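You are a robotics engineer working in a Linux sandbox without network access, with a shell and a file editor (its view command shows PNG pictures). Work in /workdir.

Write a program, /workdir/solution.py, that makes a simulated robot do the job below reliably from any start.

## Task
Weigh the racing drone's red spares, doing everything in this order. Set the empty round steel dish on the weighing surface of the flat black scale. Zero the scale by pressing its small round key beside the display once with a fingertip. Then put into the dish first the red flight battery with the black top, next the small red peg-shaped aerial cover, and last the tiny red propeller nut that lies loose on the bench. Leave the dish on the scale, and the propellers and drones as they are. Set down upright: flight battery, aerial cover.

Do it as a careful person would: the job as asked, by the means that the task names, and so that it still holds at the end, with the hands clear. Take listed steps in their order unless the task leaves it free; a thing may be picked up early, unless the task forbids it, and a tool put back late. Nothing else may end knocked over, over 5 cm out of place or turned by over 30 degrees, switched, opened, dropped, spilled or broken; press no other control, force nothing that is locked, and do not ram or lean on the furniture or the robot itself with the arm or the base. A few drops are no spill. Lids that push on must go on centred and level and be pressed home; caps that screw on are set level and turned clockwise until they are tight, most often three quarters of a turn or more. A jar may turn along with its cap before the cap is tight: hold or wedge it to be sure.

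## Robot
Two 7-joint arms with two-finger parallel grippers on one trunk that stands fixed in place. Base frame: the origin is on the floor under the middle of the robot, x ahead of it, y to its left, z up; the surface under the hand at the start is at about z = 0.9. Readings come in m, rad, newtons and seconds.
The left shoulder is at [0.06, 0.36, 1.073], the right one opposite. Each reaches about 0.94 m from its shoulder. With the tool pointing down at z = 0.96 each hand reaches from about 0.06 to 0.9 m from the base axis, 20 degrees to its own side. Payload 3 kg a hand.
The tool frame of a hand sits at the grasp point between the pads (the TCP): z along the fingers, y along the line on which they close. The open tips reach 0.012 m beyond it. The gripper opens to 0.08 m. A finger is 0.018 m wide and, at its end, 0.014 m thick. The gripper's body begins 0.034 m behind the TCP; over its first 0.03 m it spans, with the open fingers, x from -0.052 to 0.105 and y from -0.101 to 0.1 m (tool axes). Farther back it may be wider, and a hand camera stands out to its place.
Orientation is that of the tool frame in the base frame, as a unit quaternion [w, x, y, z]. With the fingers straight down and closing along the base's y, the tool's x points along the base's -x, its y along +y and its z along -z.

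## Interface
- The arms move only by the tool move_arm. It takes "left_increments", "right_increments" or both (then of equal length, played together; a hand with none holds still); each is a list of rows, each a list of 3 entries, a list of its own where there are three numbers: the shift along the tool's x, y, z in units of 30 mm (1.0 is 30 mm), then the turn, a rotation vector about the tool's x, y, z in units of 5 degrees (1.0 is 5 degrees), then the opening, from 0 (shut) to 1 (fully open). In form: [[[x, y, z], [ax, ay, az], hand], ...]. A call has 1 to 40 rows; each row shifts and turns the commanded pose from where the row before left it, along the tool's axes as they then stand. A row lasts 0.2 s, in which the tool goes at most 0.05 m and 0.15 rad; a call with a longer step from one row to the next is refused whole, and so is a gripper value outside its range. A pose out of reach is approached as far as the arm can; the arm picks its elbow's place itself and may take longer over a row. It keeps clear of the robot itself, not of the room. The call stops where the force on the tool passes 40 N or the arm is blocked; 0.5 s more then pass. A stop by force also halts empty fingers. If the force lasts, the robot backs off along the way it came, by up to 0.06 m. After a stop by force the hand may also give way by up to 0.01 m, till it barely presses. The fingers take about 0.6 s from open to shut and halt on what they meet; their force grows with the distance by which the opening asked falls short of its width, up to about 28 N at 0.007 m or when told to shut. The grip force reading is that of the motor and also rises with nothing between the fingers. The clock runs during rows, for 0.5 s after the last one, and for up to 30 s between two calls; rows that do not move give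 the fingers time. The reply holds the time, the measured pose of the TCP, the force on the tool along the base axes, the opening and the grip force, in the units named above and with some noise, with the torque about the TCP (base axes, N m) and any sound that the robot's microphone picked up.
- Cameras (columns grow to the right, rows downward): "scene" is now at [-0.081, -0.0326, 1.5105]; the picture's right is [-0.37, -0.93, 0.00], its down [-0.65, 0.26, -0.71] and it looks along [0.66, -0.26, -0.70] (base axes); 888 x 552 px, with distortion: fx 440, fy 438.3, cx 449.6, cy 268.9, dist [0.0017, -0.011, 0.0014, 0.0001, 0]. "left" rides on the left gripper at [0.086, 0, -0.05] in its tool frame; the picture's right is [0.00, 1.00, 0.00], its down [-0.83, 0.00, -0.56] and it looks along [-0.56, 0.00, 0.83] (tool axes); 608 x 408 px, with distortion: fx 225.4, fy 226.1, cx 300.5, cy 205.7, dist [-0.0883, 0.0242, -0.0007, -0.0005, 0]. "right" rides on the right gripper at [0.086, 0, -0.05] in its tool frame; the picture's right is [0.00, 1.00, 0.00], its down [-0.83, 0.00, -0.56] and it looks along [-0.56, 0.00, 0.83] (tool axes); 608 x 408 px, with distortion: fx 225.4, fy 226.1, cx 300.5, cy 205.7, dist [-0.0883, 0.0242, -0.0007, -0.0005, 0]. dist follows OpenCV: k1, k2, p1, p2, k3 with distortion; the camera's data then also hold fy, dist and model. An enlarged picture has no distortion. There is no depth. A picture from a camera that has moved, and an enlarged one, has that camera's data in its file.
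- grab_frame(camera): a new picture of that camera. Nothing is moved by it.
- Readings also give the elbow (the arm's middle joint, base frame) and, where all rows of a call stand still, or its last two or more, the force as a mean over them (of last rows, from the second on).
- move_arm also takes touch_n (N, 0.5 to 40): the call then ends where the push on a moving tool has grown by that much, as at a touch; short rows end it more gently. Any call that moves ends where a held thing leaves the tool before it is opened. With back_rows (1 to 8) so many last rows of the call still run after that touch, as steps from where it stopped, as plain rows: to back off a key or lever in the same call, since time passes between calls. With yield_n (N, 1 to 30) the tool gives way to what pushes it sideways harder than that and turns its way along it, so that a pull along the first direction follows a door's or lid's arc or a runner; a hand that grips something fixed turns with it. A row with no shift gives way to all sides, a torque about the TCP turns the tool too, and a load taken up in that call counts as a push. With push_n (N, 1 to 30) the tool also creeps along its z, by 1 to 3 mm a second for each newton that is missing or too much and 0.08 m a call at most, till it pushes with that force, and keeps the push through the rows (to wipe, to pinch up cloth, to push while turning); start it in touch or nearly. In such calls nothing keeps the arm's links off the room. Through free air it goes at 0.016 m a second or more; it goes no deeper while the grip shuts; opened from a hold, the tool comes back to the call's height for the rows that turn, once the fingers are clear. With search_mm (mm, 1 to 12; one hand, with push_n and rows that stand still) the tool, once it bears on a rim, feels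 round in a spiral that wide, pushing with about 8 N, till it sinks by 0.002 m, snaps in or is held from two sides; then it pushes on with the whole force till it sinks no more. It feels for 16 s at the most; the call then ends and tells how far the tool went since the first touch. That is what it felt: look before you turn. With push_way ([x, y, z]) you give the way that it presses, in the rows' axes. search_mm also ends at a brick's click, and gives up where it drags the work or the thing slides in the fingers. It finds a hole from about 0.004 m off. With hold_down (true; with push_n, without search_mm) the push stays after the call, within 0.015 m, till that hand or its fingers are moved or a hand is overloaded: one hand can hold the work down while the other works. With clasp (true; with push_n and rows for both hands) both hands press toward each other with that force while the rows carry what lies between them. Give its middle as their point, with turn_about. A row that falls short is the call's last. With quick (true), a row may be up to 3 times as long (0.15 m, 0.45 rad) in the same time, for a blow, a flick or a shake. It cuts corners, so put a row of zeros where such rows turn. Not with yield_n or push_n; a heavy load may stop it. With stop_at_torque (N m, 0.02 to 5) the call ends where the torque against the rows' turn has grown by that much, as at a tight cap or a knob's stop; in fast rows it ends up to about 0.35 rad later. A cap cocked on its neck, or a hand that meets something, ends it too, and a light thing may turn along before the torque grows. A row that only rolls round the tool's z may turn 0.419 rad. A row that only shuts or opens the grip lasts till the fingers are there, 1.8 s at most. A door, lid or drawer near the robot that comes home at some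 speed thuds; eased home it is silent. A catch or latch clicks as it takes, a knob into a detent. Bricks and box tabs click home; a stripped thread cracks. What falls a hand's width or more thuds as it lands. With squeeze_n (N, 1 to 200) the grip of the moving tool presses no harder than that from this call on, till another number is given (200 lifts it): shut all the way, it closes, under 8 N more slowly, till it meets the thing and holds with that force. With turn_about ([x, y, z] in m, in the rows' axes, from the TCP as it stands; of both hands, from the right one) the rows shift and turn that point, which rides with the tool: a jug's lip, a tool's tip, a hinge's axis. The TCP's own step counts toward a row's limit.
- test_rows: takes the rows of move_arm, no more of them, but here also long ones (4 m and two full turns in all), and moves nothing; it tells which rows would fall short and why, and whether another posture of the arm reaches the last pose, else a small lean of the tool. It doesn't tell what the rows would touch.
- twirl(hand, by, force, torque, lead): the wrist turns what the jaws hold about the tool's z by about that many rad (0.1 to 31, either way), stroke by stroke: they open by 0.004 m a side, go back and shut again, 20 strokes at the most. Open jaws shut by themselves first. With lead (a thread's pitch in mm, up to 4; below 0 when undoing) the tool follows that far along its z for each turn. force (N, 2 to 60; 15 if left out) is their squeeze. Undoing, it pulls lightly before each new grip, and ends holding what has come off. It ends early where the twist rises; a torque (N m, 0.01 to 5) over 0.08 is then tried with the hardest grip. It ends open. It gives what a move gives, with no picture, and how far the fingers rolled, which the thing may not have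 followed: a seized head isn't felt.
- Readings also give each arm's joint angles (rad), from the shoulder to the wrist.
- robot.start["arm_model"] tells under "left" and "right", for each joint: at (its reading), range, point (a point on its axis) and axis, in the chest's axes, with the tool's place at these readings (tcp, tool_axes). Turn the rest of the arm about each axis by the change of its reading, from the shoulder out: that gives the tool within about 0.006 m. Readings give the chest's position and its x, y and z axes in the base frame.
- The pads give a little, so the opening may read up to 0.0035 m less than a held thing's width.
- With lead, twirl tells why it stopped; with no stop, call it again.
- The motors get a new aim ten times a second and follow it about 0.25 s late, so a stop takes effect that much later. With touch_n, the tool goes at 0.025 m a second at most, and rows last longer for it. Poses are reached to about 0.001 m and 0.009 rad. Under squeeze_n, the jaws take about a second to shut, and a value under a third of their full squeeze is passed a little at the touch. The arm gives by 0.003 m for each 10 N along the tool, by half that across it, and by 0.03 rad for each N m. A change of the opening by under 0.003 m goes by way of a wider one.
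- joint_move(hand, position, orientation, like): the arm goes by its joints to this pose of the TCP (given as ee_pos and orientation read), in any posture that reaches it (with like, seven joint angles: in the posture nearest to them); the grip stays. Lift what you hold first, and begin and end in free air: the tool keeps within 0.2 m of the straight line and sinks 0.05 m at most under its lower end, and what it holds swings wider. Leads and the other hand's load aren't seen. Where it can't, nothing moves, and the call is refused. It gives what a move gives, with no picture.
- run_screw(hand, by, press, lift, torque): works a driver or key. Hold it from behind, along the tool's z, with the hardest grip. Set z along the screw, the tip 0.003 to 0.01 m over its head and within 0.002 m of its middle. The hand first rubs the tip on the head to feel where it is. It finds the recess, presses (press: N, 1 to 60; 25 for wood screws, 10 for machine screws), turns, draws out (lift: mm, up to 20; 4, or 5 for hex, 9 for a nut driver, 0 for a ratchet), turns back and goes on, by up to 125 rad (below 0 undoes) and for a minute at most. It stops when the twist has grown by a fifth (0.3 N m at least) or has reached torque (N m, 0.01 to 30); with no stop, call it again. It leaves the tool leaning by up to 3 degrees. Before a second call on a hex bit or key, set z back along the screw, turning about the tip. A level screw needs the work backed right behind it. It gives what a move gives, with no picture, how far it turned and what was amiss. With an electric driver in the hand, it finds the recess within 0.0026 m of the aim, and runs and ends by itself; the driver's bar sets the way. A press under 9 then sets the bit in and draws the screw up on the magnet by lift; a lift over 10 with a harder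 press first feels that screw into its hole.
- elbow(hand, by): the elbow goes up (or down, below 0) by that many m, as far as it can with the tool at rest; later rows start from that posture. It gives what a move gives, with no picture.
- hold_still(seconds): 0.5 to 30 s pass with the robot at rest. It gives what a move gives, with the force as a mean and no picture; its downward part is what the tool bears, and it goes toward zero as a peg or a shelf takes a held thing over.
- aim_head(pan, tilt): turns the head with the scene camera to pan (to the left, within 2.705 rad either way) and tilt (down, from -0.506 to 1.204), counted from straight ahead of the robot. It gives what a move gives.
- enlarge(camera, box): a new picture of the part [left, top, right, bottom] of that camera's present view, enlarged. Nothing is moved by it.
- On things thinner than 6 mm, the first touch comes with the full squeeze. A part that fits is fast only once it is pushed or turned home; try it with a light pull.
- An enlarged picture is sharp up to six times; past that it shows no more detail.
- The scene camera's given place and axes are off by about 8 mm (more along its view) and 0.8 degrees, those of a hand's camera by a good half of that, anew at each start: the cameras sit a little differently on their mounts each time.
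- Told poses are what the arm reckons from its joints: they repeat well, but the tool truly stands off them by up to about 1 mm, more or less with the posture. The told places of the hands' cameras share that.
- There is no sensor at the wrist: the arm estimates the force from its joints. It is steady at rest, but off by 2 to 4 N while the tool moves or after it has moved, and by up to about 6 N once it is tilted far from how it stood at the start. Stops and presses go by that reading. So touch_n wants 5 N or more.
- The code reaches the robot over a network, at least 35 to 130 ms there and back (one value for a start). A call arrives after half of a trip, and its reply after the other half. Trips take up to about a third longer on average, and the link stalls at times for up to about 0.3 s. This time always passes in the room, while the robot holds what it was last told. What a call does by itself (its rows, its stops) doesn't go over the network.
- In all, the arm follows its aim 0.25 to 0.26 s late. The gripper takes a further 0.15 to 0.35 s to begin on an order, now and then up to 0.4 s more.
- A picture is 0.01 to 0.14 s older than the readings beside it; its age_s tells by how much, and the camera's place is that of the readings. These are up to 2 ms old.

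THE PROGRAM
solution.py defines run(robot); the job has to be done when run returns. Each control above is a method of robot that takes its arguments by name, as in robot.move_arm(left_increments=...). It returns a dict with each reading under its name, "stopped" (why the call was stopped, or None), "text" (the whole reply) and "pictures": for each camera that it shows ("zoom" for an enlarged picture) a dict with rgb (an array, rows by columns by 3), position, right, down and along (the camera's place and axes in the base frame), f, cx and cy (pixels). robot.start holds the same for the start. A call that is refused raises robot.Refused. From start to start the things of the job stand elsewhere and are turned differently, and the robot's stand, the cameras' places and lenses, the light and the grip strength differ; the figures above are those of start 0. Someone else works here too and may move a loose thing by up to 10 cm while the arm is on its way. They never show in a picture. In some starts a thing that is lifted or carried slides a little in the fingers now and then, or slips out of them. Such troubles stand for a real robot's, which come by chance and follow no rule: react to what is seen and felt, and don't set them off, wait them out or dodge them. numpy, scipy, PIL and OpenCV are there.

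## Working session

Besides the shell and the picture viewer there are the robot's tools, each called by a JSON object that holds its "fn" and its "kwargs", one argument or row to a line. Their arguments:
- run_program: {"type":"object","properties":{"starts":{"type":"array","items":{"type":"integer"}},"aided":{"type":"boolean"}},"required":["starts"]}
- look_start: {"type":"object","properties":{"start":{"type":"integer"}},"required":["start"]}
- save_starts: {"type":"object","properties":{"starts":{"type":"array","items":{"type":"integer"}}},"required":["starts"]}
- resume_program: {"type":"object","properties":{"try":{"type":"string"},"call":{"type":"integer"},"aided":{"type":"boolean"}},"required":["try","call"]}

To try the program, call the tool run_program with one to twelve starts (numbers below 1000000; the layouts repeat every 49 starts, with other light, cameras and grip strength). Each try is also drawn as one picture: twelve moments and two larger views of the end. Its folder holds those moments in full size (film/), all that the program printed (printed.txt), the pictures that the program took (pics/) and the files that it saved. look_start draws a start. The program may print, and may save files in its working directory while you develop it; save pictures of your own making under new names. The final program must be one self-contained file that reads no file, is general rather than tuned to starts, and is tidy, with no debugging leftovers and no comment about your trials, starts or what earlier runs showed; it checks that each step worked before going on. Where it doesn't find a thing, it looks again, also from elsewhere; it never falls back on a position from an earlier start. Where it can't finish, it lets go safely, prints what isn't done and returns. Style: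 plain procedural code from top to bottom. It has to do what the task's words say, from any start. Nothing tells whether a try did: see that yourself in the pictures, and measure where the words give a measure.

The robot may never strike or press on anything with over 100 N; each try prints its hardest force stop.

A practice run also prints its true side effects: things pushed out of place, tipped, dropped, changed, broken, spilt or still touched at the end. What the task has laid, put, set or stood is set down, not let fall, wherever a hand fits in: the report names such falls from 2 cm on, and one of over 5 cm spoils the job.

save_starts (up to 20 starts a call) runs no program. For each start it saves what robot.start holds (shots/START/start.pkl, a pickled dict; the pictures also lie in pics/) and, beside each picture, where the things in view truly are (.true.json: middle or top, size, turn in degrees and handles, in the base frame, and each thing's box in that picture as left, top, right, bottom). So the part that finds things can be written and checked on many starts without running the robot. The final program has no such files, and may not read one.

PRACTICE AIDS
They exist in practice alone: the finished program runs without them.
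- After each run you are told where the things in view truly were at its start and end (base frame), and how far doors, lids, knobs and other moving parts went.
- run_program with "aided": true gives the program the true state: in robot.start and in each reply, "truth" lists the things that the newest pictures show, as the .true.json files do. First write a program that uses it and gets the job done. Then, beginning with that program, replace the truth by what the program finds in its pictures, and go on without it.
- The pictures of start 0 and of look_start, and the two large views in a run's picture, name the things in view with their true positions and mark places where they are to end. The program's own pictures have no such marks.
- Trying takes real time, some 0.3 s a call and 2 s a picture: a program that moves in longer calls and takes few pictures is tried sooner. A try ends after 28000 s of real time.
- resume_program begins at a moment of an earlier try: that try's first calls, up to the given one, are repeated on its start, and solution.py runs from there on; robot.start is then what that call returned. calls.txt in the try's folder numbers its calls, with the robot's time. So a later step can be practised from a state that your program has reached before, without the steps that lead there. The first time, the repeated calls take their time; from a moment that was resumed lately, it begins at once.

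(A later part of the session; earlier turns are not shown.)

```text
truly, at the start (base frame, m): steel parts dish middle [0.37, -0.22, 0.921], turned -90.0 degrees; kitchen scale pan top [0.332, 0.06, 0.918], turned 90.0 degrees; kitchen scale tare button middle [0.424, 0.109, 0.919], slid to -0.0 (shut 0.0, open 0.002); flight battery middle [0.527, -0.234, 0.939], turned 42.0 degrees; dish top [0.37, -0.22, 0.914], turned -90.0 degrees; aerial cover middle [0.827, 0.024, 0.914], turned -90.0 degrees; propeller nut middle [0.377, -0.076, 0.903], turned -90.0 degrees; propeller nut middle [0.423, 0.2, 1.072], turned -90.0 degrees; research drone rear right motor middle [0.423, 0.2, 1.054], turned to -0.0 degrees (shut 0.0, open 360.0); kitchen scale middle [0.35, 0.06, 0.909], turned 90.0 degrees; propeller nut middle [0.499, -0.325, 0.993], turned -90.0 degrees; large clockwise propeller middle [0.517, -0.333, 0.986], turned -22.0 degrees; propeller nut middle [0.252, 0.282, 1.072], turned -90.0 degrees; survey drone front left motor middle [0.499, -0.325, 0.976], turned to 0.0 degrees (shut 0.0, open 360.0); research drone front right motor middle [0.252, 0.282, 1.054], turned to -0.0 degrees (shut 0.0, open 360.0); propeller nut middle [0.813, -0.208, 0.936], turned -90.0 degrees
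truly, at the end (base frame, m): steel parts dish middle [0.335, 0.062, 0.939], turned -64.0 degrees; kitchen scale pan top [0.332, 0.06, 0.918], turned 90.0 degrees; kitchen scale tare button middle [0.424, 0.109, 0.919], slid to -0.0 (shut 0.0, open 0.002); flight battery middle [0.309, 0.082, 0.971], turned 89.0 degrees; dish top [0.335, 0.062, 0.932], turned -64.0 degrees; aerial cover middle [0.369, 0.064, 0.946], turned 110.0 degrees; propeller nut middle [0.334, 0.025, 0.935], turned -140.0 degrees; propeller nut middle [0.383, 0.511, 1.072], turned -90.0 degrees; research drone front left motor middle [0.383, 0.511, 1.054], turned to 0.0 degrees (shut 0.0, open 360.0); propeller nut middle [0.547, 0.42, 1.072], turned -90.0 degrees; research drone rear left motor middle [0.547, 0.42, 1.054], turned to 0.0 degrees (shut 0.0, open 360.0); usb plug middle [0.3, 0.451, 1.019], turned -122.0 degrees; research drone middle [0.401, 0.355, 1.032], turned -90.0 degrees; usb cable middle [0.318, 0.472, 1.004]; usb plug middle [0.278, 0.435, 1.017], turned -122.0 degrees; propeller nut middle [0.252, 0.282, 1.072], turned -90.0 degrees
truly, parts that move: kitchen scale tare button slides from 0 (shut) to 2 (open) mm: -0 at the start, -0 to 1.4 on the way, -0 at the end; research drone rear right motor turns from 0 (shut) to 360 (open) degrees: -0 at the start, -0 to -0 on the way, -0 at the end; survey drone front left motor turns from 0 (shut) to 360 (open) degrees: 0 at the start, 0 to 0 on the way, 0 at the end; research drone front right motor turns from 0 (shut) to 360 (open) degrees: -0 at the start, -0 to -0 on the way, -0 at the end; research drone front left motor turns from 0 (shut) to 360 (open) degrees: 0 at the start, 0 to 0 on the way, 0 at the end; research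 drone rear left motor turns from 0 (shut) to 360 (open) degrees: 0 at the start, 0 to 0 on the way, 0 at the end; second research drone front right motor turns from 0 (shut) to 360 (open) degrees: -0 at the start, -0 to -0 on the way, -0 at the end; far racing drone front left motor turns from 0 (shut) to 360 (open) degrees: -0 at the start, -0 to -0 on the way, -0 at the end

start 1040: the program ran to its end; ended at 350 s after 221 calls; force stops 0; side effects: none; picture: runs/060_start1040/film.png
truly, at the start (base frame, m): steel parts dish middle [0.42, -0.22, 0.921], turned -90.0 degrees; kitchen scale pan top [0.382, 0.06, 0.918], turned 90.0 degrees; kitchen scale tare button middle [0.474, 0.109, 0.919], slid to -0.0 (shut 0.0, open 0.002); flight battery middle [0.561, -0.192, 0.939], turned 24.0 degrees; dish top [0.42, -0.22, 0.914], turned -90.0 degrees; aerial cover middle [0.877, 0.024, 0.914], turned -90.0 degrees; propeller nut middle [0.427, -0.076, 0.903], turned -90.0 degrees; propeller nut middle [0.549, -0.325, 0.993], turned -90.0 degrees; large clockwise propeller middle [0.567, -0.333, 0.986], turned -22.0 degrees; survey drone front left motor middle [0.549, -0.325, 0.976], turned to 0.0 degrees (shut 0.0, open 360.0); survey drone middle [0.461, -0.478, 1.004], turned -90.0 degrees; propeller nut middle [0.705, 0.302, 1.07], turned -90.0 degrees; propeller nut middle [0.471, 0.202, 1.072], turned -90.0 degrees; second research drone front right motor middle [0.705, 0.302, 1.052], turned to -0.0 degrees (shut 0.0, open 360.0); research drone rear right motor middle [0.471, 0.202, 1.054], turned to -0.0 degrees (shut 0.0, open 360.0); propeller nut middle [0.339, -0.342, 0.993], turned -90.0 degrees
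truly, at the end (base frame, m): steel parts dish middle [0.386, 0.063, 0.939], turned -63.0 degrees; kitchen scale pan top [0.382, 0.06, 0.918], turned 90.0 degrees; kitchen scale tare button middle [0.474, 0.109, 0.919], slid to -0.0 (shut 0.0, open 0.002); flight battery middle [0.354, 0.079, 0.971], turned 61.0 degrees; dish top [0.386, 0.063, 0.932], turned -63.0 degrees; aerial cover middle [0.42, 0.055, 0.946], turned 71.0 degrees; propeller nut middle [0.394, 0.026, 0.935], turned -109.0 degrees; propeller nut middle [0.43, 0.512, 1.072], turned -90.0 degrees; research drone front left motor middle [0.43, 0.512, 1.054], turned to -0.0 degrees (shut 0.0, open 360.0); usb plug middle [0.348, 0.452, 1.019], turned -122.0 degrees; usb plug middle [0.325, 0.436, 1.017], turned -122.0 degrees; research drone rear left motor middle [0.595, 0.422, 1.054], turned to -0.0 degrees (shut 0.0, open 360.0); propeller nut middle [0.3, 0.283, 1.072], turned -90.0 degrees; usb plug middle [0.312, 0.419, 1.016], turned -122.0 degrees; research drone middle [0.448, 0.357, 1.032], turned -90.0 degrees; research drone front right motor middle [0.3, 0.283, 1.054], turned to -0.0 degrees (shut 0.0, open 360.0)
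truly, parts that move: kitchen scale tare button slides from 0 (shut) to 2 (open) mm: -0 at the start, -0 to 1.6 on the way, -0 at the end; survey drone front left motor turns from 0 (shut) to 360 (open) degrees: 0 at the start, 0 to 0 on the way, 0 at the end; second research drone front right motor turns from 0 (shut) to 360 (open) degrees: -0 at the start, -0 to -0 on the way, -0 at the end; research drone rear right motor turns from 0 (shut) to 360 (open) degrees: -0 at the start, -0 to -0 on the way, -0 at the end; survey drone front right motor turns from 0 (shut) to 360 (open) degrees: 0 at the start, 0 to 0 on the way, 0 at the end; survey drone rear left motor turns from 0 (shut) to 360 (open) degrees: 0 at the start, 0 to 0 on the way, 0 at the end; research drone rear left motor turns from 0 (shut) to 360 (open) degrees: -0 at the start, -0 to -0 on the way, -0 at the end; research drone front right motor turns from 0 (shut) to 360 (open) degrees: -0 at the start, -0 to -0 on the way, -0 at the end

start 1042: the program ran to its end; ended at 413 s after 281 calls; force stops 0; side effects: none; picture: runs/060_start1042/film.png
truly, at the start (base frame, m): steel parts dish middle [0.42, -0.22, 0.921], turned -90.0 degrees; kitchen scale pan top [0.382, 0.06, 0.918], turned 90.0 degrees; kitchen scale tare button middle [0.474, 0.109, 0.919], slid to -0.0 (shut 0.0, open 0.002); flight battery middle [0.6, -0.237, 0.939], turned 90.0 degrees; dish top [0.42, -0.22, 0.914], turned -90.0 degrees; aerial cover middle [0.877, 0.024, 0.914], turned -90.0 degrees; propeller nut middle [0.427, -0.076, 0.903], turned -90.0 degrees; propeller nut middle [0.471, 0.202, 1.072], turned -90.0 degrees; research drone rear right motor middle [0.471, 0.202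, 1.054], turned to -0.0 degrees (shut 0.0, open 360.0); propeller nut middle [0.549, -0.325, 0.993], turned -90.0 degrees; large clockwise propeller middle [0.567, -0.333, 0.986], turned -22.0 degrees; propeller nut middle [0.705, 0.302, 1.07], turned -90.0 degrees; survey drone front left motor middle [0.549, -0.325, 0.976], turned to 0.0 degrees (shut 0.0, open 360.0); second research drone front right motor middle [0.705, 0.302, 1.052], turned to -0.0 degrees (shut 0.0, open 360.0); propeller nut middle [0.339, -0.342, 0.993], turned -90.0 degrees; large anticlockwise propeller middle [0.322, -0.353, 0.986], turned -150.0 degrees
truly, at the end (base frame, m): steel parts dish middle [0.382, 0.061, 0.939], turned -28.0 degrees; kitchen scale pan top [0.382, 0.06, 0.918], turned 90.0 degrees; kitchen scale tare button middle [0.474, 0.109, 0.919], slid to -0.0 (shut 0.0, open 0.002); flight battery middle [0.351, 0.074, 0.971], turned 128.0 degrees; dish top [0.382, 0.061, 0.932], turned -28.0 degrees; aerial cover middle [0.414, 0.052, 0.946], turned 71.0 degrees; propeller nut middle [0.39, 0.025, 0.935], turned -149.0 degrees; propeller nut middle [0.43, 0.512, 1.072], turned -90.0 degrees; research drone front left motor middle [0.43, 0.512, 1.054], turned to -0.0 degrees (shut 0.0, open 360.0); propeller nut middle [0.595, 0.422, 1.072], turned -90.0 degrees; usb plug middle [0.348, 0.452, 1.019], turned -122.0 degrees; usb plug middle [0.325, 0.436, 1.017], turned -122.0 degrees; research drone rear left motor middle [0.595, 0.422, 1.054], turned to -0.0 degrees (shut 0.0, open 360.0); propeller nut middle [0.3, 0.283, 1.072], turned -90.0 degrees; usb plug middle [0.312, 0.419, 1.016], turned -122.0 degrees; research drone middle [0.448, 0.357, 1.032], turned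 -90.0 degrees
truly, parts that move: kitchen scale tare button slides from 0 (shut) to 2 (open) mm: -0 at the start, -0 to 1.5 on the way, -0 at the end; research drone rear right motor turns from 0 (shut) to 360 (open) degrees: -0 at the start, -0 to -0 on the way, -0 at the end; survey drone front left motor turns from 0 (shut) to 360 (open) degrees: 0 at the start, 0 to 0 on the way, 0 at the end; second research drone front right motor turns from 0 (shut) to 360 (open) degrees: -0 at the start, -0 to -0 on the way, -0 at the end; survey drone front right motor turns from 0 (shut) to 360 (open) degrees: 0 at the start, 0 to 0 on the way, 0 at the end; research drone rear left motor turns from 0 (shut) to 360 (open) degrees: -0 at the start, -0 to -0 on the way, -0 at the end; research drone front right motor turns from 0 (shut) to 360 (open) degrees: -0 at the start, -0 to -0 on the way, -0 at the end; research drone front left motor turns from 0 (shut) to 360 (open) degrees: -0 at the start, -0 to -0 on the way, -0 at the end

start 1043: the program ran to its end; ended at 406 s after 253 calls; force stops 0; side effects: none; picture: runs/060_start1043/film.png
truly, at the start (base frame, m): steel parts dish middle [0.47, -0.17, 0.921], turned -90.0 degrees; kitchen scale pan top [0.432, 0.11, 0.918], turned 90.0 degrees; kitchen scale tare button middle [0.524, 0.159, 0.919], slid to -0.0 (shut 0.0, open 0.002); flight battery middle [0.653, -0.136, 0.939], turned -26.0 degrees; dish top [0.47, -0.17, 0.914], turned -90.0 degrees; aerial cover middle [0.927, 0.074, 0.914], turned -90.0 degrees; propeller nut middle [0.477, -0.026, 0.903], turned -90.0 degrees; propeller nut middle [0.521, 0.252, 1.072], turned -90.0 degrees; research drone rear right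 motor middle [0.521, 0.252, 1.054], turned to -0.0 degrees (shut 0.0, open 360.0); propeller nut middle [0.599, -0.275, 0.993], turned -90.0 degrees; large clockwise propeller middle [0.617, -0.283, 0.986], turned -22.0 degrees; propeller nut middle [0.389, -0.292, 0.993], turned -90.0 degrees; survey drone front left motor middle [0.599, -0.275, 0.976], turned to 0.0 degrees (shut 0.0, open 360.0); large anticlockwise propeller middle [0.372, -0.303, 0.986], turned -150.0 degrees; survey drone middle [0.511, -0.428, 1.004], turned -90.0 degrees; survey drone front right motor middle [0.389, -0.292, 0.976], turned to 0.0 degrees (shut 0.0, open 360.0)
truly, at the end (base frame, m): steel parts dish middle [0.429, 0.111, 0.939], turned -53.0 degrees; kitchen scale pan top [0.432, 0.11, 0.918], turned 90.0 degrees; kitchen scale tare button middle [0.524, 0.159, 0.919], slid to -0.0 (shut 0.0, open 0.002); flight battery middle [0.402, 0.132, 0.971], turned 7.0 degrees; dish top [0.429, 0.111, 0.932], turned -53.0 degrees; aerial cover middle [0.464, 0.092, 0.946], turned 130.0 degrees; propeller nut middle [0.429, 0.074, 0.935], turned -130.0 degrees; propeller nut middle [0.48, 0.562, 1.072], turned -90.0 degrees; propeller nut middle [0.35, 0.333, 1.072], turned -90.0 degrees; research drone front left motor middle [0.48, 0.562, 1.054], turned to -0.0 degrees (shut 0.0, open 360.0); research drone front right motor middle [0.35, 0.333, 1.054], turned to -0.0 degrees (shut 0.0, open 360.0); usb plug middle [0.398, 0.502, 1.019], turned -122.0 degrees; usb plug middle [0.375, 0.486, 1.017], turned -122.0 degrees; usb plug middle [0.362, 0.469, 1.016], turned -122.0 degrees; usb cable middle [0.337, 0.445, 1.006]; research drone middle [0.498, 0.407, 1.032], turned -90.0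 degrees
truly, parts that move: kitchen scale tare button slides from 0 (shut) to 2 (open) mm: -0 at the start, -0 to 1.5 on the way, -0 at the end; research drone rear right motor turns from 0 (shut) to 360 (open) degrees: -0 at the start, -0 to -0 on the way, -0 at the end; survey drone front left motor turns from 0 (shut) to 360 (open) degrees: 0 at the start, 0 to 0 on the way, 0 at the end; survey drone front right motor turns from 0 (shut) to 360 (open) degrees: 0 at the start, 0 to 0 on the way, 0 at the end; research drone front right motor turns from 0 (shut) to 360 (open) degrees: -0 at the start, -0 to -0 on the way, -0 at the end; research drone front left motor turns from 0 (shut) to 360 (open) degrees: -0 at the start, -0 to -0 on the way, -0 at the end; research drone rear left motor turns from 0 (shut) to 360 (open) degrees: -0 at the start, -0 to -0 on the way, -0 at the end; second research drone front right motor turns from 0 (shut) to 360 (open) degrees: -0 at the start, -0 to -0 on the way, -0 at the end

start 1045: the program ran to its end; ended at 482 s after 293 calls; force stops 0; side effects: none; picture: runs/060_start1045/film.png
truly, at the start (base frame, m): steel parts dish middle [0.47, -0.17, 0.921], turned -90.0 degrees; kitchen scale pan top [0.432, 0.11, 0.918], turned 90.0 degrees; kitchen scale tare button middle [0.524, 0.158, 0.919], slid to -0.0 (shut 0.0, open 0.002); flight battery middle [0.589, -0.181, 0.939], turned 168.0 degrees; dish top [0.47, -0.17, 0.914], turned -90.0 degrees; aerial cover middle [0.927, 0.073, 0.914], turned -90.0 degrees; propeller nut middle [0.477, -0.026, 0.903], turned -90.0 degrees; propeller nut middle [0.521, 0.251, 1.072], turned -90.0 degrees; propeller nut middle [0.598, -0.275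, 0.993], turned -90.0 degrees; large clockwise propeller middle [0.616, -0.283, 0.986], turned -22.0 degrees; research drone rear right motor middle [0.521, 0.251, 1.054], turned to -0.0 degrees (shut 0.0, open 360.0); survey drone front left motor middle [0.598, -0.275, 0.976], turned to 0.0 degrees (shut 0.0, open 360.0); propeller nut middle [0.389, -0.293, 0.993], turned -90.0 degrees; large anticlockwise propeller middle [0.372, -0.303, 0.986], turned -150.0 degrees; survey drone front right motor middle [0.389, -0.293, 0.976], turned to 0.0 degrees (shut 0.0, open 360.0); survey drone middle [0.511, -0.429, 1.004], turned -90.0 degrees
truly, at the end (base frame, m): steel parts dish middle [0.433, 0.112, 0.939], turned -62.0 degrees; kitchen scale pan top [0.432, 0.11, 0.918], turned 90.0 degrees; kitchen scale tare button middle [0.524, 0.158, 0.919], slid to -0.0 (shut 0.0, open 0.002); flight battery middle [0.409, 0.123, 0.971], turned -148.0 degrees; dish top [0.433, 0.112, 0.932], turned -62.0 degrees; aerial cover middle [0.472, 0.101, 0.946], turned 114.0 degrees; propeller nut middle [0.444, 0.073, 0.935], turned -171.0 degrees; propeller nut middle [0.48, 0.562, 1.072], turned -90.0 degrees; propeller nut middle [0.35, 0.333, 1.072], turned -90.0 degrees; research drone front left motor middle [0.48, 0.562, 1.054], turned to -0.0 degrees (shut 0.0, open 360.0); research drone front right motor middle [0.35, 0.333, 1.054], turned to -0.0 degrees (shut 0.0, open 360.0); usb plug middle [0.398, 0.502, 1.019], turned -122.0 degrees; usb plug middle [0.375, 0.486, 1.017], turned -122.0 degrees; usb plug middle [0.362, 0.469, 1.016], turned -122.0 degrees; usb cable middle [0.337, 0.445, 1.006]; research drone middle [0.499, 0.407, 1.032], turned -90.0 degrees
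truly, parts that move: kitchen scale tare button slides from 0 (shut) to 2 (open) mm: -0 at the start, -0 to 1.5 on the way, -0 at the end; research drone rear right motor turns from 0 (shut) to 360 (open) degrees: -0 at the start, -0 to -0 on the way, -0 at the end; survey drone front left motor turns from 0 (shut) to 360 (open) degrees: 0 at the start, 0 to 0 on the way, 0 at the end; survey drone front right motor turns from 0 (shut) to 360 (open) degrees: 0 at the start, 0 to 0 on the way, 0 at the end; research drone front left motor turns from 0 (shut) to 360 (open) degrees: -0 at the start, -0 to -0 on the way, -0 at the end; research drone front right motor turns from 0 (shut) to 360 (open) degrees: -0 at the start, -0 to -0 on the way, -0 at the end; research drone rear left motor turns from 0 (shut) to 360 (open) degrees: -0 at the start, -0 to -0 on the way, -0 at the end; second research drone front right motor turns from 0 (shut) to 360 (open) degrees: -0 at the start, -0 to -0 on the way, -0 at the end
The nut slipped from the fingers.

start 1046: the program ran to its end; ended at 347 s after 232 calls; force stops 0; side effects: none; picture: runs/060_start1046/film.png
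truly, at the start (base frame, m): steel parts dish middle [0.388, -0.217, 0.921], turned 3.0 degrees; kitchen scale pan top [0.382, 0.06, 0.918], turned 90.0 degrees; kitchen scale tare button middle [0.474, 0.108, 0.919], slid to -0.0 (shut 0.0, open 0.002); flight battery middle [0.563, -0.218, 0.939], turned 146.0 degrees; dish top [0.388, -0.217, 0.914], turned 3.0 degrees; aerial cover middle [0.877, 0.023, 0.914], turned -90.0 degrees; propeller nut middle [0.427, -0.076, 0.903], turned -90.0 degrees; propeller nut middle [0.548, -0.325, 0.993], turned -90.0 degrees; propeller nut middle [0.471, 0.201, 1.072], turned -90.0 degrees; large clockwise propeller middle [0.566, -0.333, 0.986], turned -22.0 degrees; research drone rear right motor middle [0.471, 0.201, 1.054], turned to -0.0 degrees (shut 0.0, open 360.0); survey drone front left motor middle [0.548, -0.325, 0.976], turned to 0.0 degrees (shut 0.0, open 360.0); survey drone middle [0.461, -0.479, 1.004], turned -90.0 degrees; propeller nut middle [0.339, -0.343, 0.993], turned -90.0 degrees; large anticlockwise propeller middle [0.322, -0.353, 0.986], turned -150.0 degrees; survey drone front right motor middle [0.339, -0.343, 0.976], turned to 0.0 degrees (shut 0.0, open 360.0)
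truly, at the end (base frame, m): steel parts dish middle [0.379, 0.058, 0.939], turned 39.0 degrees; kitchen scale pan top [0.382, 0.06, 0.918], turned 90.0 degrees; kitchen scale tare button middle [0.474, 0.108, 0.919], slid to -0.0 (shut 0.0, open 0.002); flight battery middle [0.354, 0.071, 0.971], turned -168.0 degrees; dish top [0.379, 0.058, 0.932], turned 39.0 degrees; aerial cover middle [0.413, 0.042, 0.946], turned 50.0 degrees; propeller nut middle [0.379, 0.022, 0.935], turned -130.0 degrees; propeller nut middle [0.43, 0.512, 1.072], turned -90.0 degrees; research drone front left motor middle [0.43, 0.512, 1.054], turned to -0.0 degrees (shut 0.0, open 360.0); propeller nut middle [0.595, 0.422, 1.072], turned -90.0 degrees; usb plug middle [0.348, 0.452, 1.019], turned -122.0 degrees; usb plug middle [0.325, 0.436, 1.017], turned -122.0 degrees; research drone rear left motor middle [0.595, 0.422, 1.054], turned to -0.0 degrees (shut 0.0, open 360.0); propeller nut middle [0.3, 0.283, 1.072], turned -90.0 degrees; usb plug middle [0.312, 0.419, 1.016], turned -122.0 degrees; research drone middle [0.449, 0.357, 1.032], turned -90.0 degrees
truly, parts that move: kitchen scale tare button slides from 0 (shut) to 2 (open) mm: -0 at the start, -0 to 1.5 on the way, -0 at the end; research drone rear right motor turns from 0 (shut) to 360 (open) degrees: -0 at the start, -0 to -0 on the way, -0 at the end; survey drone front left motor turns from 0 (shut) to 360 (open) degrees: 0 at the start, 0 to 0 on the way, 0 at the end; survey drone front right motor turns from 0 (shut) to 360 (open) degrees: 0 at the start, 0 to 0 on the way, 0 at the end; research drone front left motor turns from 0 (shut) to 360 (open) degrees: -0 at the start, -0 to -0 on the way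, -0 at the end; research drone rear left motor turns from 0 (shut) to 360 (open) degrees: -0 at the start, -0 to -0 on the way, -0 at the end; research drone front right motor turns from 0 (shut) to 360 (open) degrees: -0 at the start, -0 to -0 on the way, -0 at the end; second research drone front right motor turns from 0 (shut) to 360 (open) degrees: -0 at the start, -0 to -0 on the way, -0 at the end

start 1047: the program ran to its end; ended at 362 s after 241 calls; force stops 0; side effects: none; picture: runs/060_start1047/film.png
truly, at the start (base frame, m): steel parts dish middle [0.42, -0.22, 0.921], turned -90.0 degrees; kitchen scale pan top [0.382, 0.06, 0.918], turned 90.0 degrees; kitchen scale tare button middle [0.474, 0.108, 0.919], slid to -0.0 (shut 0.0, open 0.002); flight battery middle [0.586, -0.264, 0.939], turned 143.0 degrees; dish top [0.42, -0.22, 0.914], turned -90.0 degrees; aerial cover middle [0.877, 0.023, 0.914], turned -90.0 degrees; propeller nut middle [0.427, -0.076, 0.903], turned -90.0 degrees; propeller nut middle [0.471, 0.201, 1.072], turned -90.0 degrees; research drone rear right motor middle [0.471, 0.201, 1.054], turned to -0.0 degrees (shut 0.0, open 360.0); propeller nut middle [0.548, -0.325, 0.993], turned -90.0 degrees; propeller nut middle [0.705, 0.302, 1.07], turned -90.0 degrees; large clockwise propeller middle [0.566, -0.333, 0.986], turned -22.0 degrees; second research drone front right motor middle [0.705, 0.302, 1.052], turned to -0.0 degrees (shut 0.0, open 360.0); survey drone front left motor middle [0.548, -0.325, 0.976], turned to 0.0 degrees (shut 0.0, open 360.0); propeller nut middle [0.339, -0.343, 0.993], turned -90.0 degrees; large anticlockwise propeller middle [0.322, -0.353, 0.986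], turned -150.0 degrees
truly, at the end (base frame, m): steel parts dish middle [0.383, 0.061, 0.939], turned -50.0 degrees; kitchen scale pan top [0.382, 0.06, 0.918], turned 90.0 degrees; kitchen scale tare button middle [0.474, 0.108, 0.919], slid to -0.0 (shut 0.0, open 0.002); flight battery middle [0.361, 0.082, 0.971], turned -170.0 degrees; dish top [0.383, 0.061, 0.932], turned -50.0 degrees; aerial cover middle [0.416, 0.073, 0.946], turned 70.0 degrees; propeller nut middle [0.382, 0.023, 0.935], turned -80.0 degrees; propeller nut middle [0.43, 0.512, 1.072], turned -90.0 degrees; research drone front left motor middle [0.43, 0.512, 1.054], turned to -0.0 degrees (shut 0.0, open 360.0); usb plug middle [0.348, 0.452, 1.019], turned -122.0 degrees; usb plug middle [0.325, 0.436, 1.017], turned -122.0 degrees; research drone rear left motor middle [0.595, 0.422, 1.054], turned to -0.0 degrees (shut 0.0, open 360.0); propeller nut middle [0.3, 0.283, 1.072], turned -90.0 degrees; usb plug middle [0.312, 0.419, 1.016], turned -122.0 degrees; research drone middle [0.449, 0.357, 1.032], turned -90.0 degrees; research drone front right motor middle [0.3, 0.283, 1.054], turned to -0.0 degrees (shut 0.0, open 360.0)
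truly, parts that move: kitchen scale tare button slides from 0 (shut) to 2 (open) mm: -0 at the start, -0 to 1.6 on the way, -0 at the end; research drone rear right motor turns from 0 (shut) to 360 (open) degrees: -0 at the start, -0 to -0 on the way, -0 at the end; second research drone front right motor turns from 0 (shut) to 360 (open) degrees: -0 at the start, -0 to -0 on the way, -0 at the end; survey drone front left motor turns from 0 (shut) to 360 (open) degrees: 0 at the start, 0 to 0 on the way, 0 at the end; survey drone front right motor turns from 0 (shut) to 360 (open) degrees: 0 at the start, 0 to 0 on the way, 0 at the end; research drone front left motor turns from 0 (shut) to 360 (open) degrees: -0 at the start, -0 to -0 on the way, -0 at the end; research drone rear left motor turns from 0 (shut) to 360 (open) degrees: -0 at the start, -0 to -0 on the way, -0 at the end; research drone front right motor turns from 0 (shut) to 360 (open) degrees: -0 at the start, -0 to -0 on the way, -0 at the end

start 1068: the program ran to its end; ended at 377 s after 236 calls; force stops 0; side effects: none; picture: runs/060_start1068/film.png
truly, at the start (base frame, m): steel parts dish middle [0.47, -0.27, 0.921], turned -90.0 degrees; kitchen scale pan top [0.432, 0.01, 0.918], turned 90.0 degrees; kitchen scale tare button middle [0.524, 0.059, 0.919], slid to -0.0 (shut 0.0, open 0.002); flight battery middle [0.602, -0.282, 0.939], turned -49.0 degrees; dish top [0.47, -0.27, 0.914], turned -90.0 degrees; aerial cover middle [0.927, -0.026, 0.914], turned -90.0 degrees; propeller nut middle [0.477, -0.126, 0.903], turned -90.0 degrees; propeller nut middle [0.521, 0.152, 1.072], turned -90.0 degrees; research drone rear right motor middle [0.521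, 0.152, 1.054], turned to -0.0 degrees (shut 0.0, open 360.0); propeller nut middle [0.389, -0.392, 0.993], turned -90.0 degrees; large anticlockwise propeller middle [0.372, -0.403, 0.986], turned -150.0 degrees; survey drone front right motor middle [0.389, -0.392, 0.976], turned to 0.0 degrees (shut 0.0, open 360.0); propeller nut middle [0.599, -0.375, 0.993], turned -90.0 degrees; large clockwise propeller middle [0.617, -0.383, 0.986], turned -22.0 degrees; survey drone middle [0.511, -0.528, 1.004], turned -90.0 degrees; survey drone front left motor middle [0.599, -0.375, 0.976], turned to 0.0 degrees (shut 0.0, open 360.0)
truly, at the end (base frame, m): steel parts dish middle [0.433, 0.009, 0.939], turned -63.0 degrees; kitchen scale pan top [0.432, 0.01, 0.918], turned 90.0 degrees; kitchen scale tare button middle [0.524, 0.059, 0.919], slid to -0.0 (shut 0.0, open 0.002); flight battery middle [0.405, 0.028, 0.971], turned -11.0 degrees; dish top [0.433, 0.009, 0.932], turned -63.0 degrees; aerial cover middle [0.461, -0.008, 0.946], turned 139.0 degrees; propeller nut middle [0.432, -0.026, 0.935], turned -104.0 degrees; propeller nut middle [0.48, 0.462, 1.072], turned -90.0 degrees; research drone front left motor middle [0.48, 0.462, 1.054], turned to -0.0 degrees (shut 0.0, open 360.0); usb plug middle [0.398, 0.402, 1.019], turned -122.0 degrees; usb plug middle [0.375, 0.386, 1.017], turned -122.0 degrees; usb plug middle [0.362, 0.369, 1.016], turned -122.0 degrees; usb cable middle [0.359, 0.409, 0.997]; propeller nut middle [0.389, -0.392, 0.993], turned -90.0 degrees; propeller nut middle [0.35, 0.233, 1.072], turned -90.0 degrees; large anticlockwise propeller middle [0.372, -0.403, 0.986], turned -150.0 degrees
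truly, parts that move: kitchen scale tare button slides from 0 (shut) to 2 (open) mm: -0 at the start, -0 to 1.5 on the way, -0 at the end; research drone rear right motor turns from 0 (shut) to 360 (open) degrees: -0 at the start, -0 to -0 on the way, -0 at the end; survey drone front right motor turns from 0 (shut) to 360 (open) degrees: 0 at the start, 0 to 0 on the way, 0 at the end; survey drone front left motor turns from 0 (shut) to 360 (open) degrees: 0 at the start, 0 to 0 on the way, 0 at the end; research drone front left motor turns from 0 (shut) to 360 (open) degrees: -0 at the start, -0 to -0 on the way, -0 at the end; research drone front right motor turns from 0 (shut) to 360 (open) degrees: -0 at the start, -0 to -0 on the way, -0 at the end; research drone rear left motor turns from 0 (shut) to 360 (open) degrees: -0 at the start, -0 to -0 on the way, -0 at the end; second research drone front right motor turns from 0 (shut) to 360 (open) degrees: -0 at the start, -0 to -0 on the way, -0 at the end

start 1070: the simulator could not run this start; take another
```

View /workdir/runs/059_start1028/film.png

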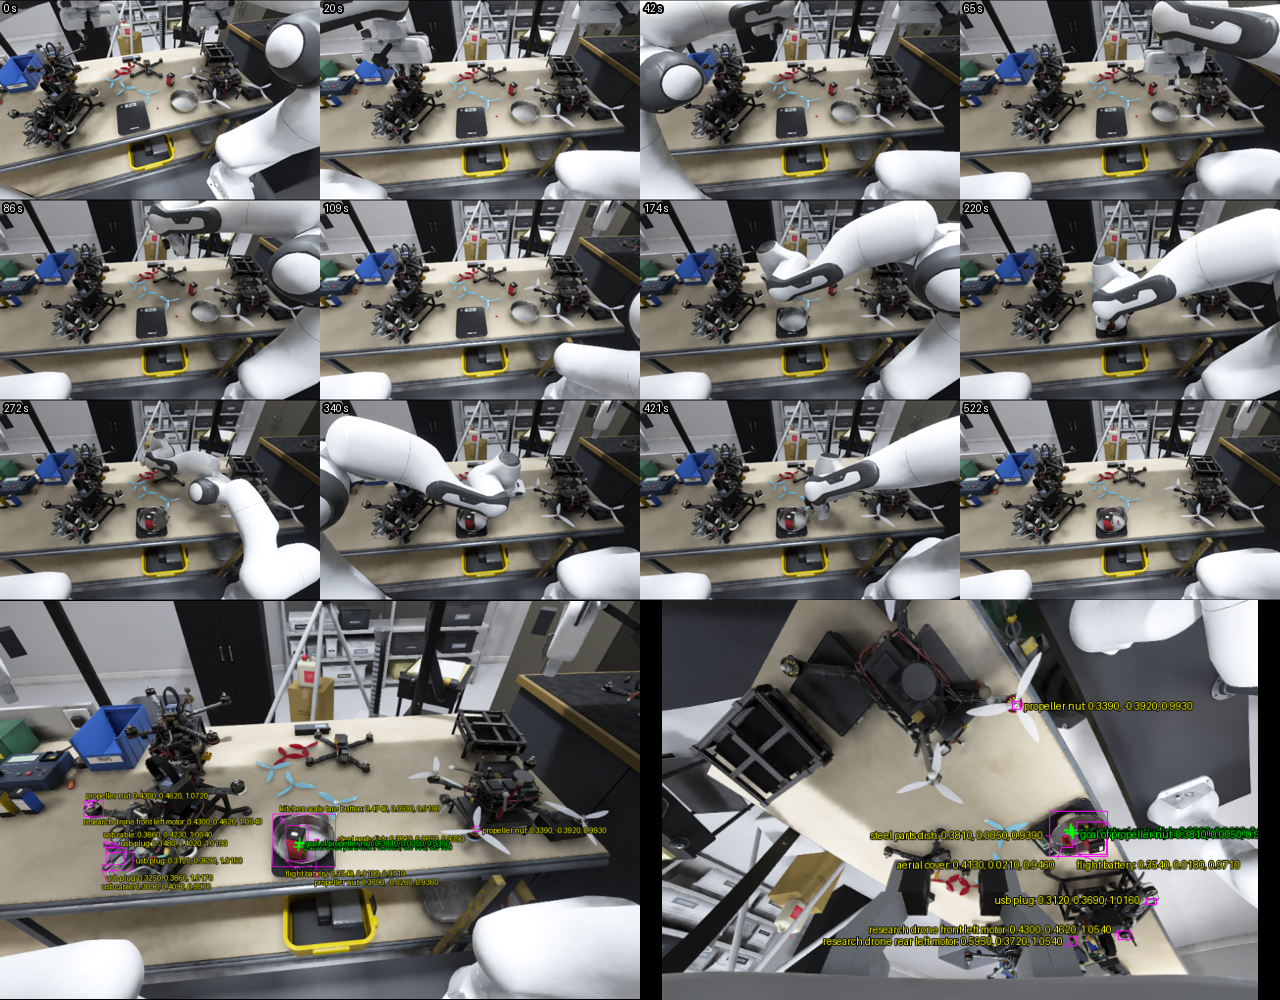

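```bash
cd /workdir && cmp solution.py tmp/final_059.py && echo same; ls runs/060_start1103; head -5 runs/060_start1103/calls.txt | cut -c1-250; for d in runs/059_* runs/060_*; do [ -f $d/calls.txt ] && echo "$d blocked=$(grep -c -i -E 'blocked|outside|passed its limit' $d/calls.txt) thud=$(grep -c -i thud $d/calls.txt) printed=$(tr '\n' '|' < $d/printed.txt)"; done
```

```text
same
calls.txt
film
film.png
pics
printed.txt
solution.py
1 3.4 s aim_head
2 6.1 s move_arm
3 8.8 s move_arm
4 8.9 s grab_frame
5 8.9 s enlarge
runs/059_start1027 blocked=0 thud=0 printed=
runs/059_start1028 blocked=0 thud=0 printed=The nut slipped from the fingers.|
runs/059_start1029 blocked=0 thud=0 printed=
runs/059_start1030 blocked=0 thud=0 printed=
runs/059_start1031 blocked=0 thud=0 printed=
runs/059_start1032 blocked=0 thud=0 printed=
runs/059_start1035 blocked=0 thud=0 printed=
runs/059_start1037 blocked=0 thud=0 printed=
runs/059_start1038 blocked=0 thud=0 printed=
runs/060_start1039 blocked=0 thud=0 printed=
runs/060_start1040 blocked=0 thud=0 printed=
runs/060_start1042 blocked=0 thud=0 printed=
runs/060_start1043 blocked=0 thud=0 printed=
runs/060_start1045 blocked=0 thud=0 printed=The nut slipped from the fingers.|
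runs/060_start1046 blocked=0 thud=0 printed=
runs/060_start1047 blocked=0 thud=0 printed=
runs/060_start1068 blocked=0 thud=0 printed=
runs/060_start1090 blocked=0 thud=0 printed=
runs/060_start1093 blocked=0 thud=0 printed=
runs/060_start1103 blocked=0 thud=0 printed=The battery slipped from the fingers.|The battery slipped from the fingers.|
```

View /workdir/runs/060_start1103/film.png

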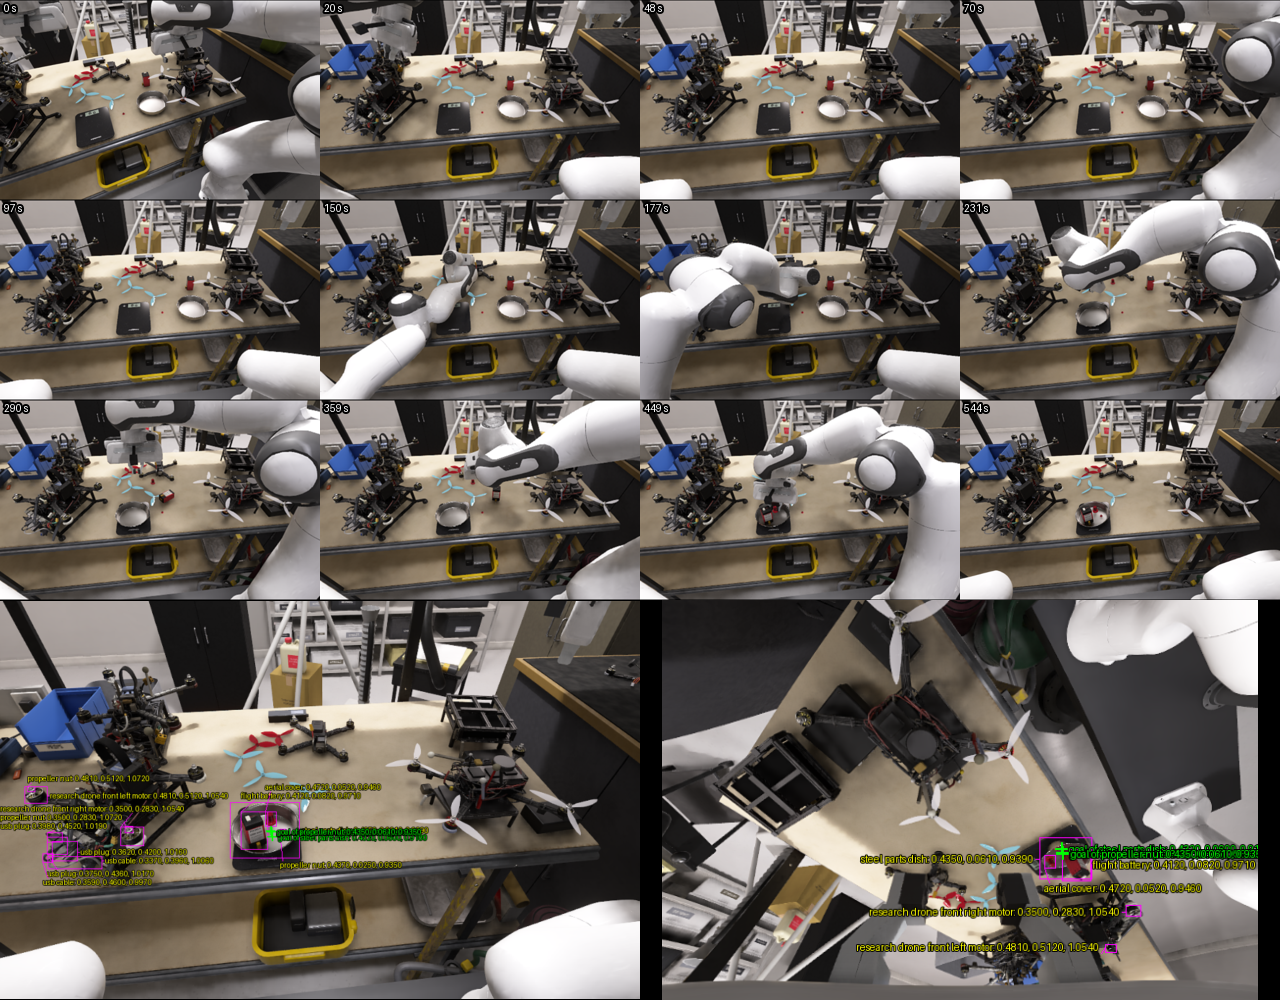

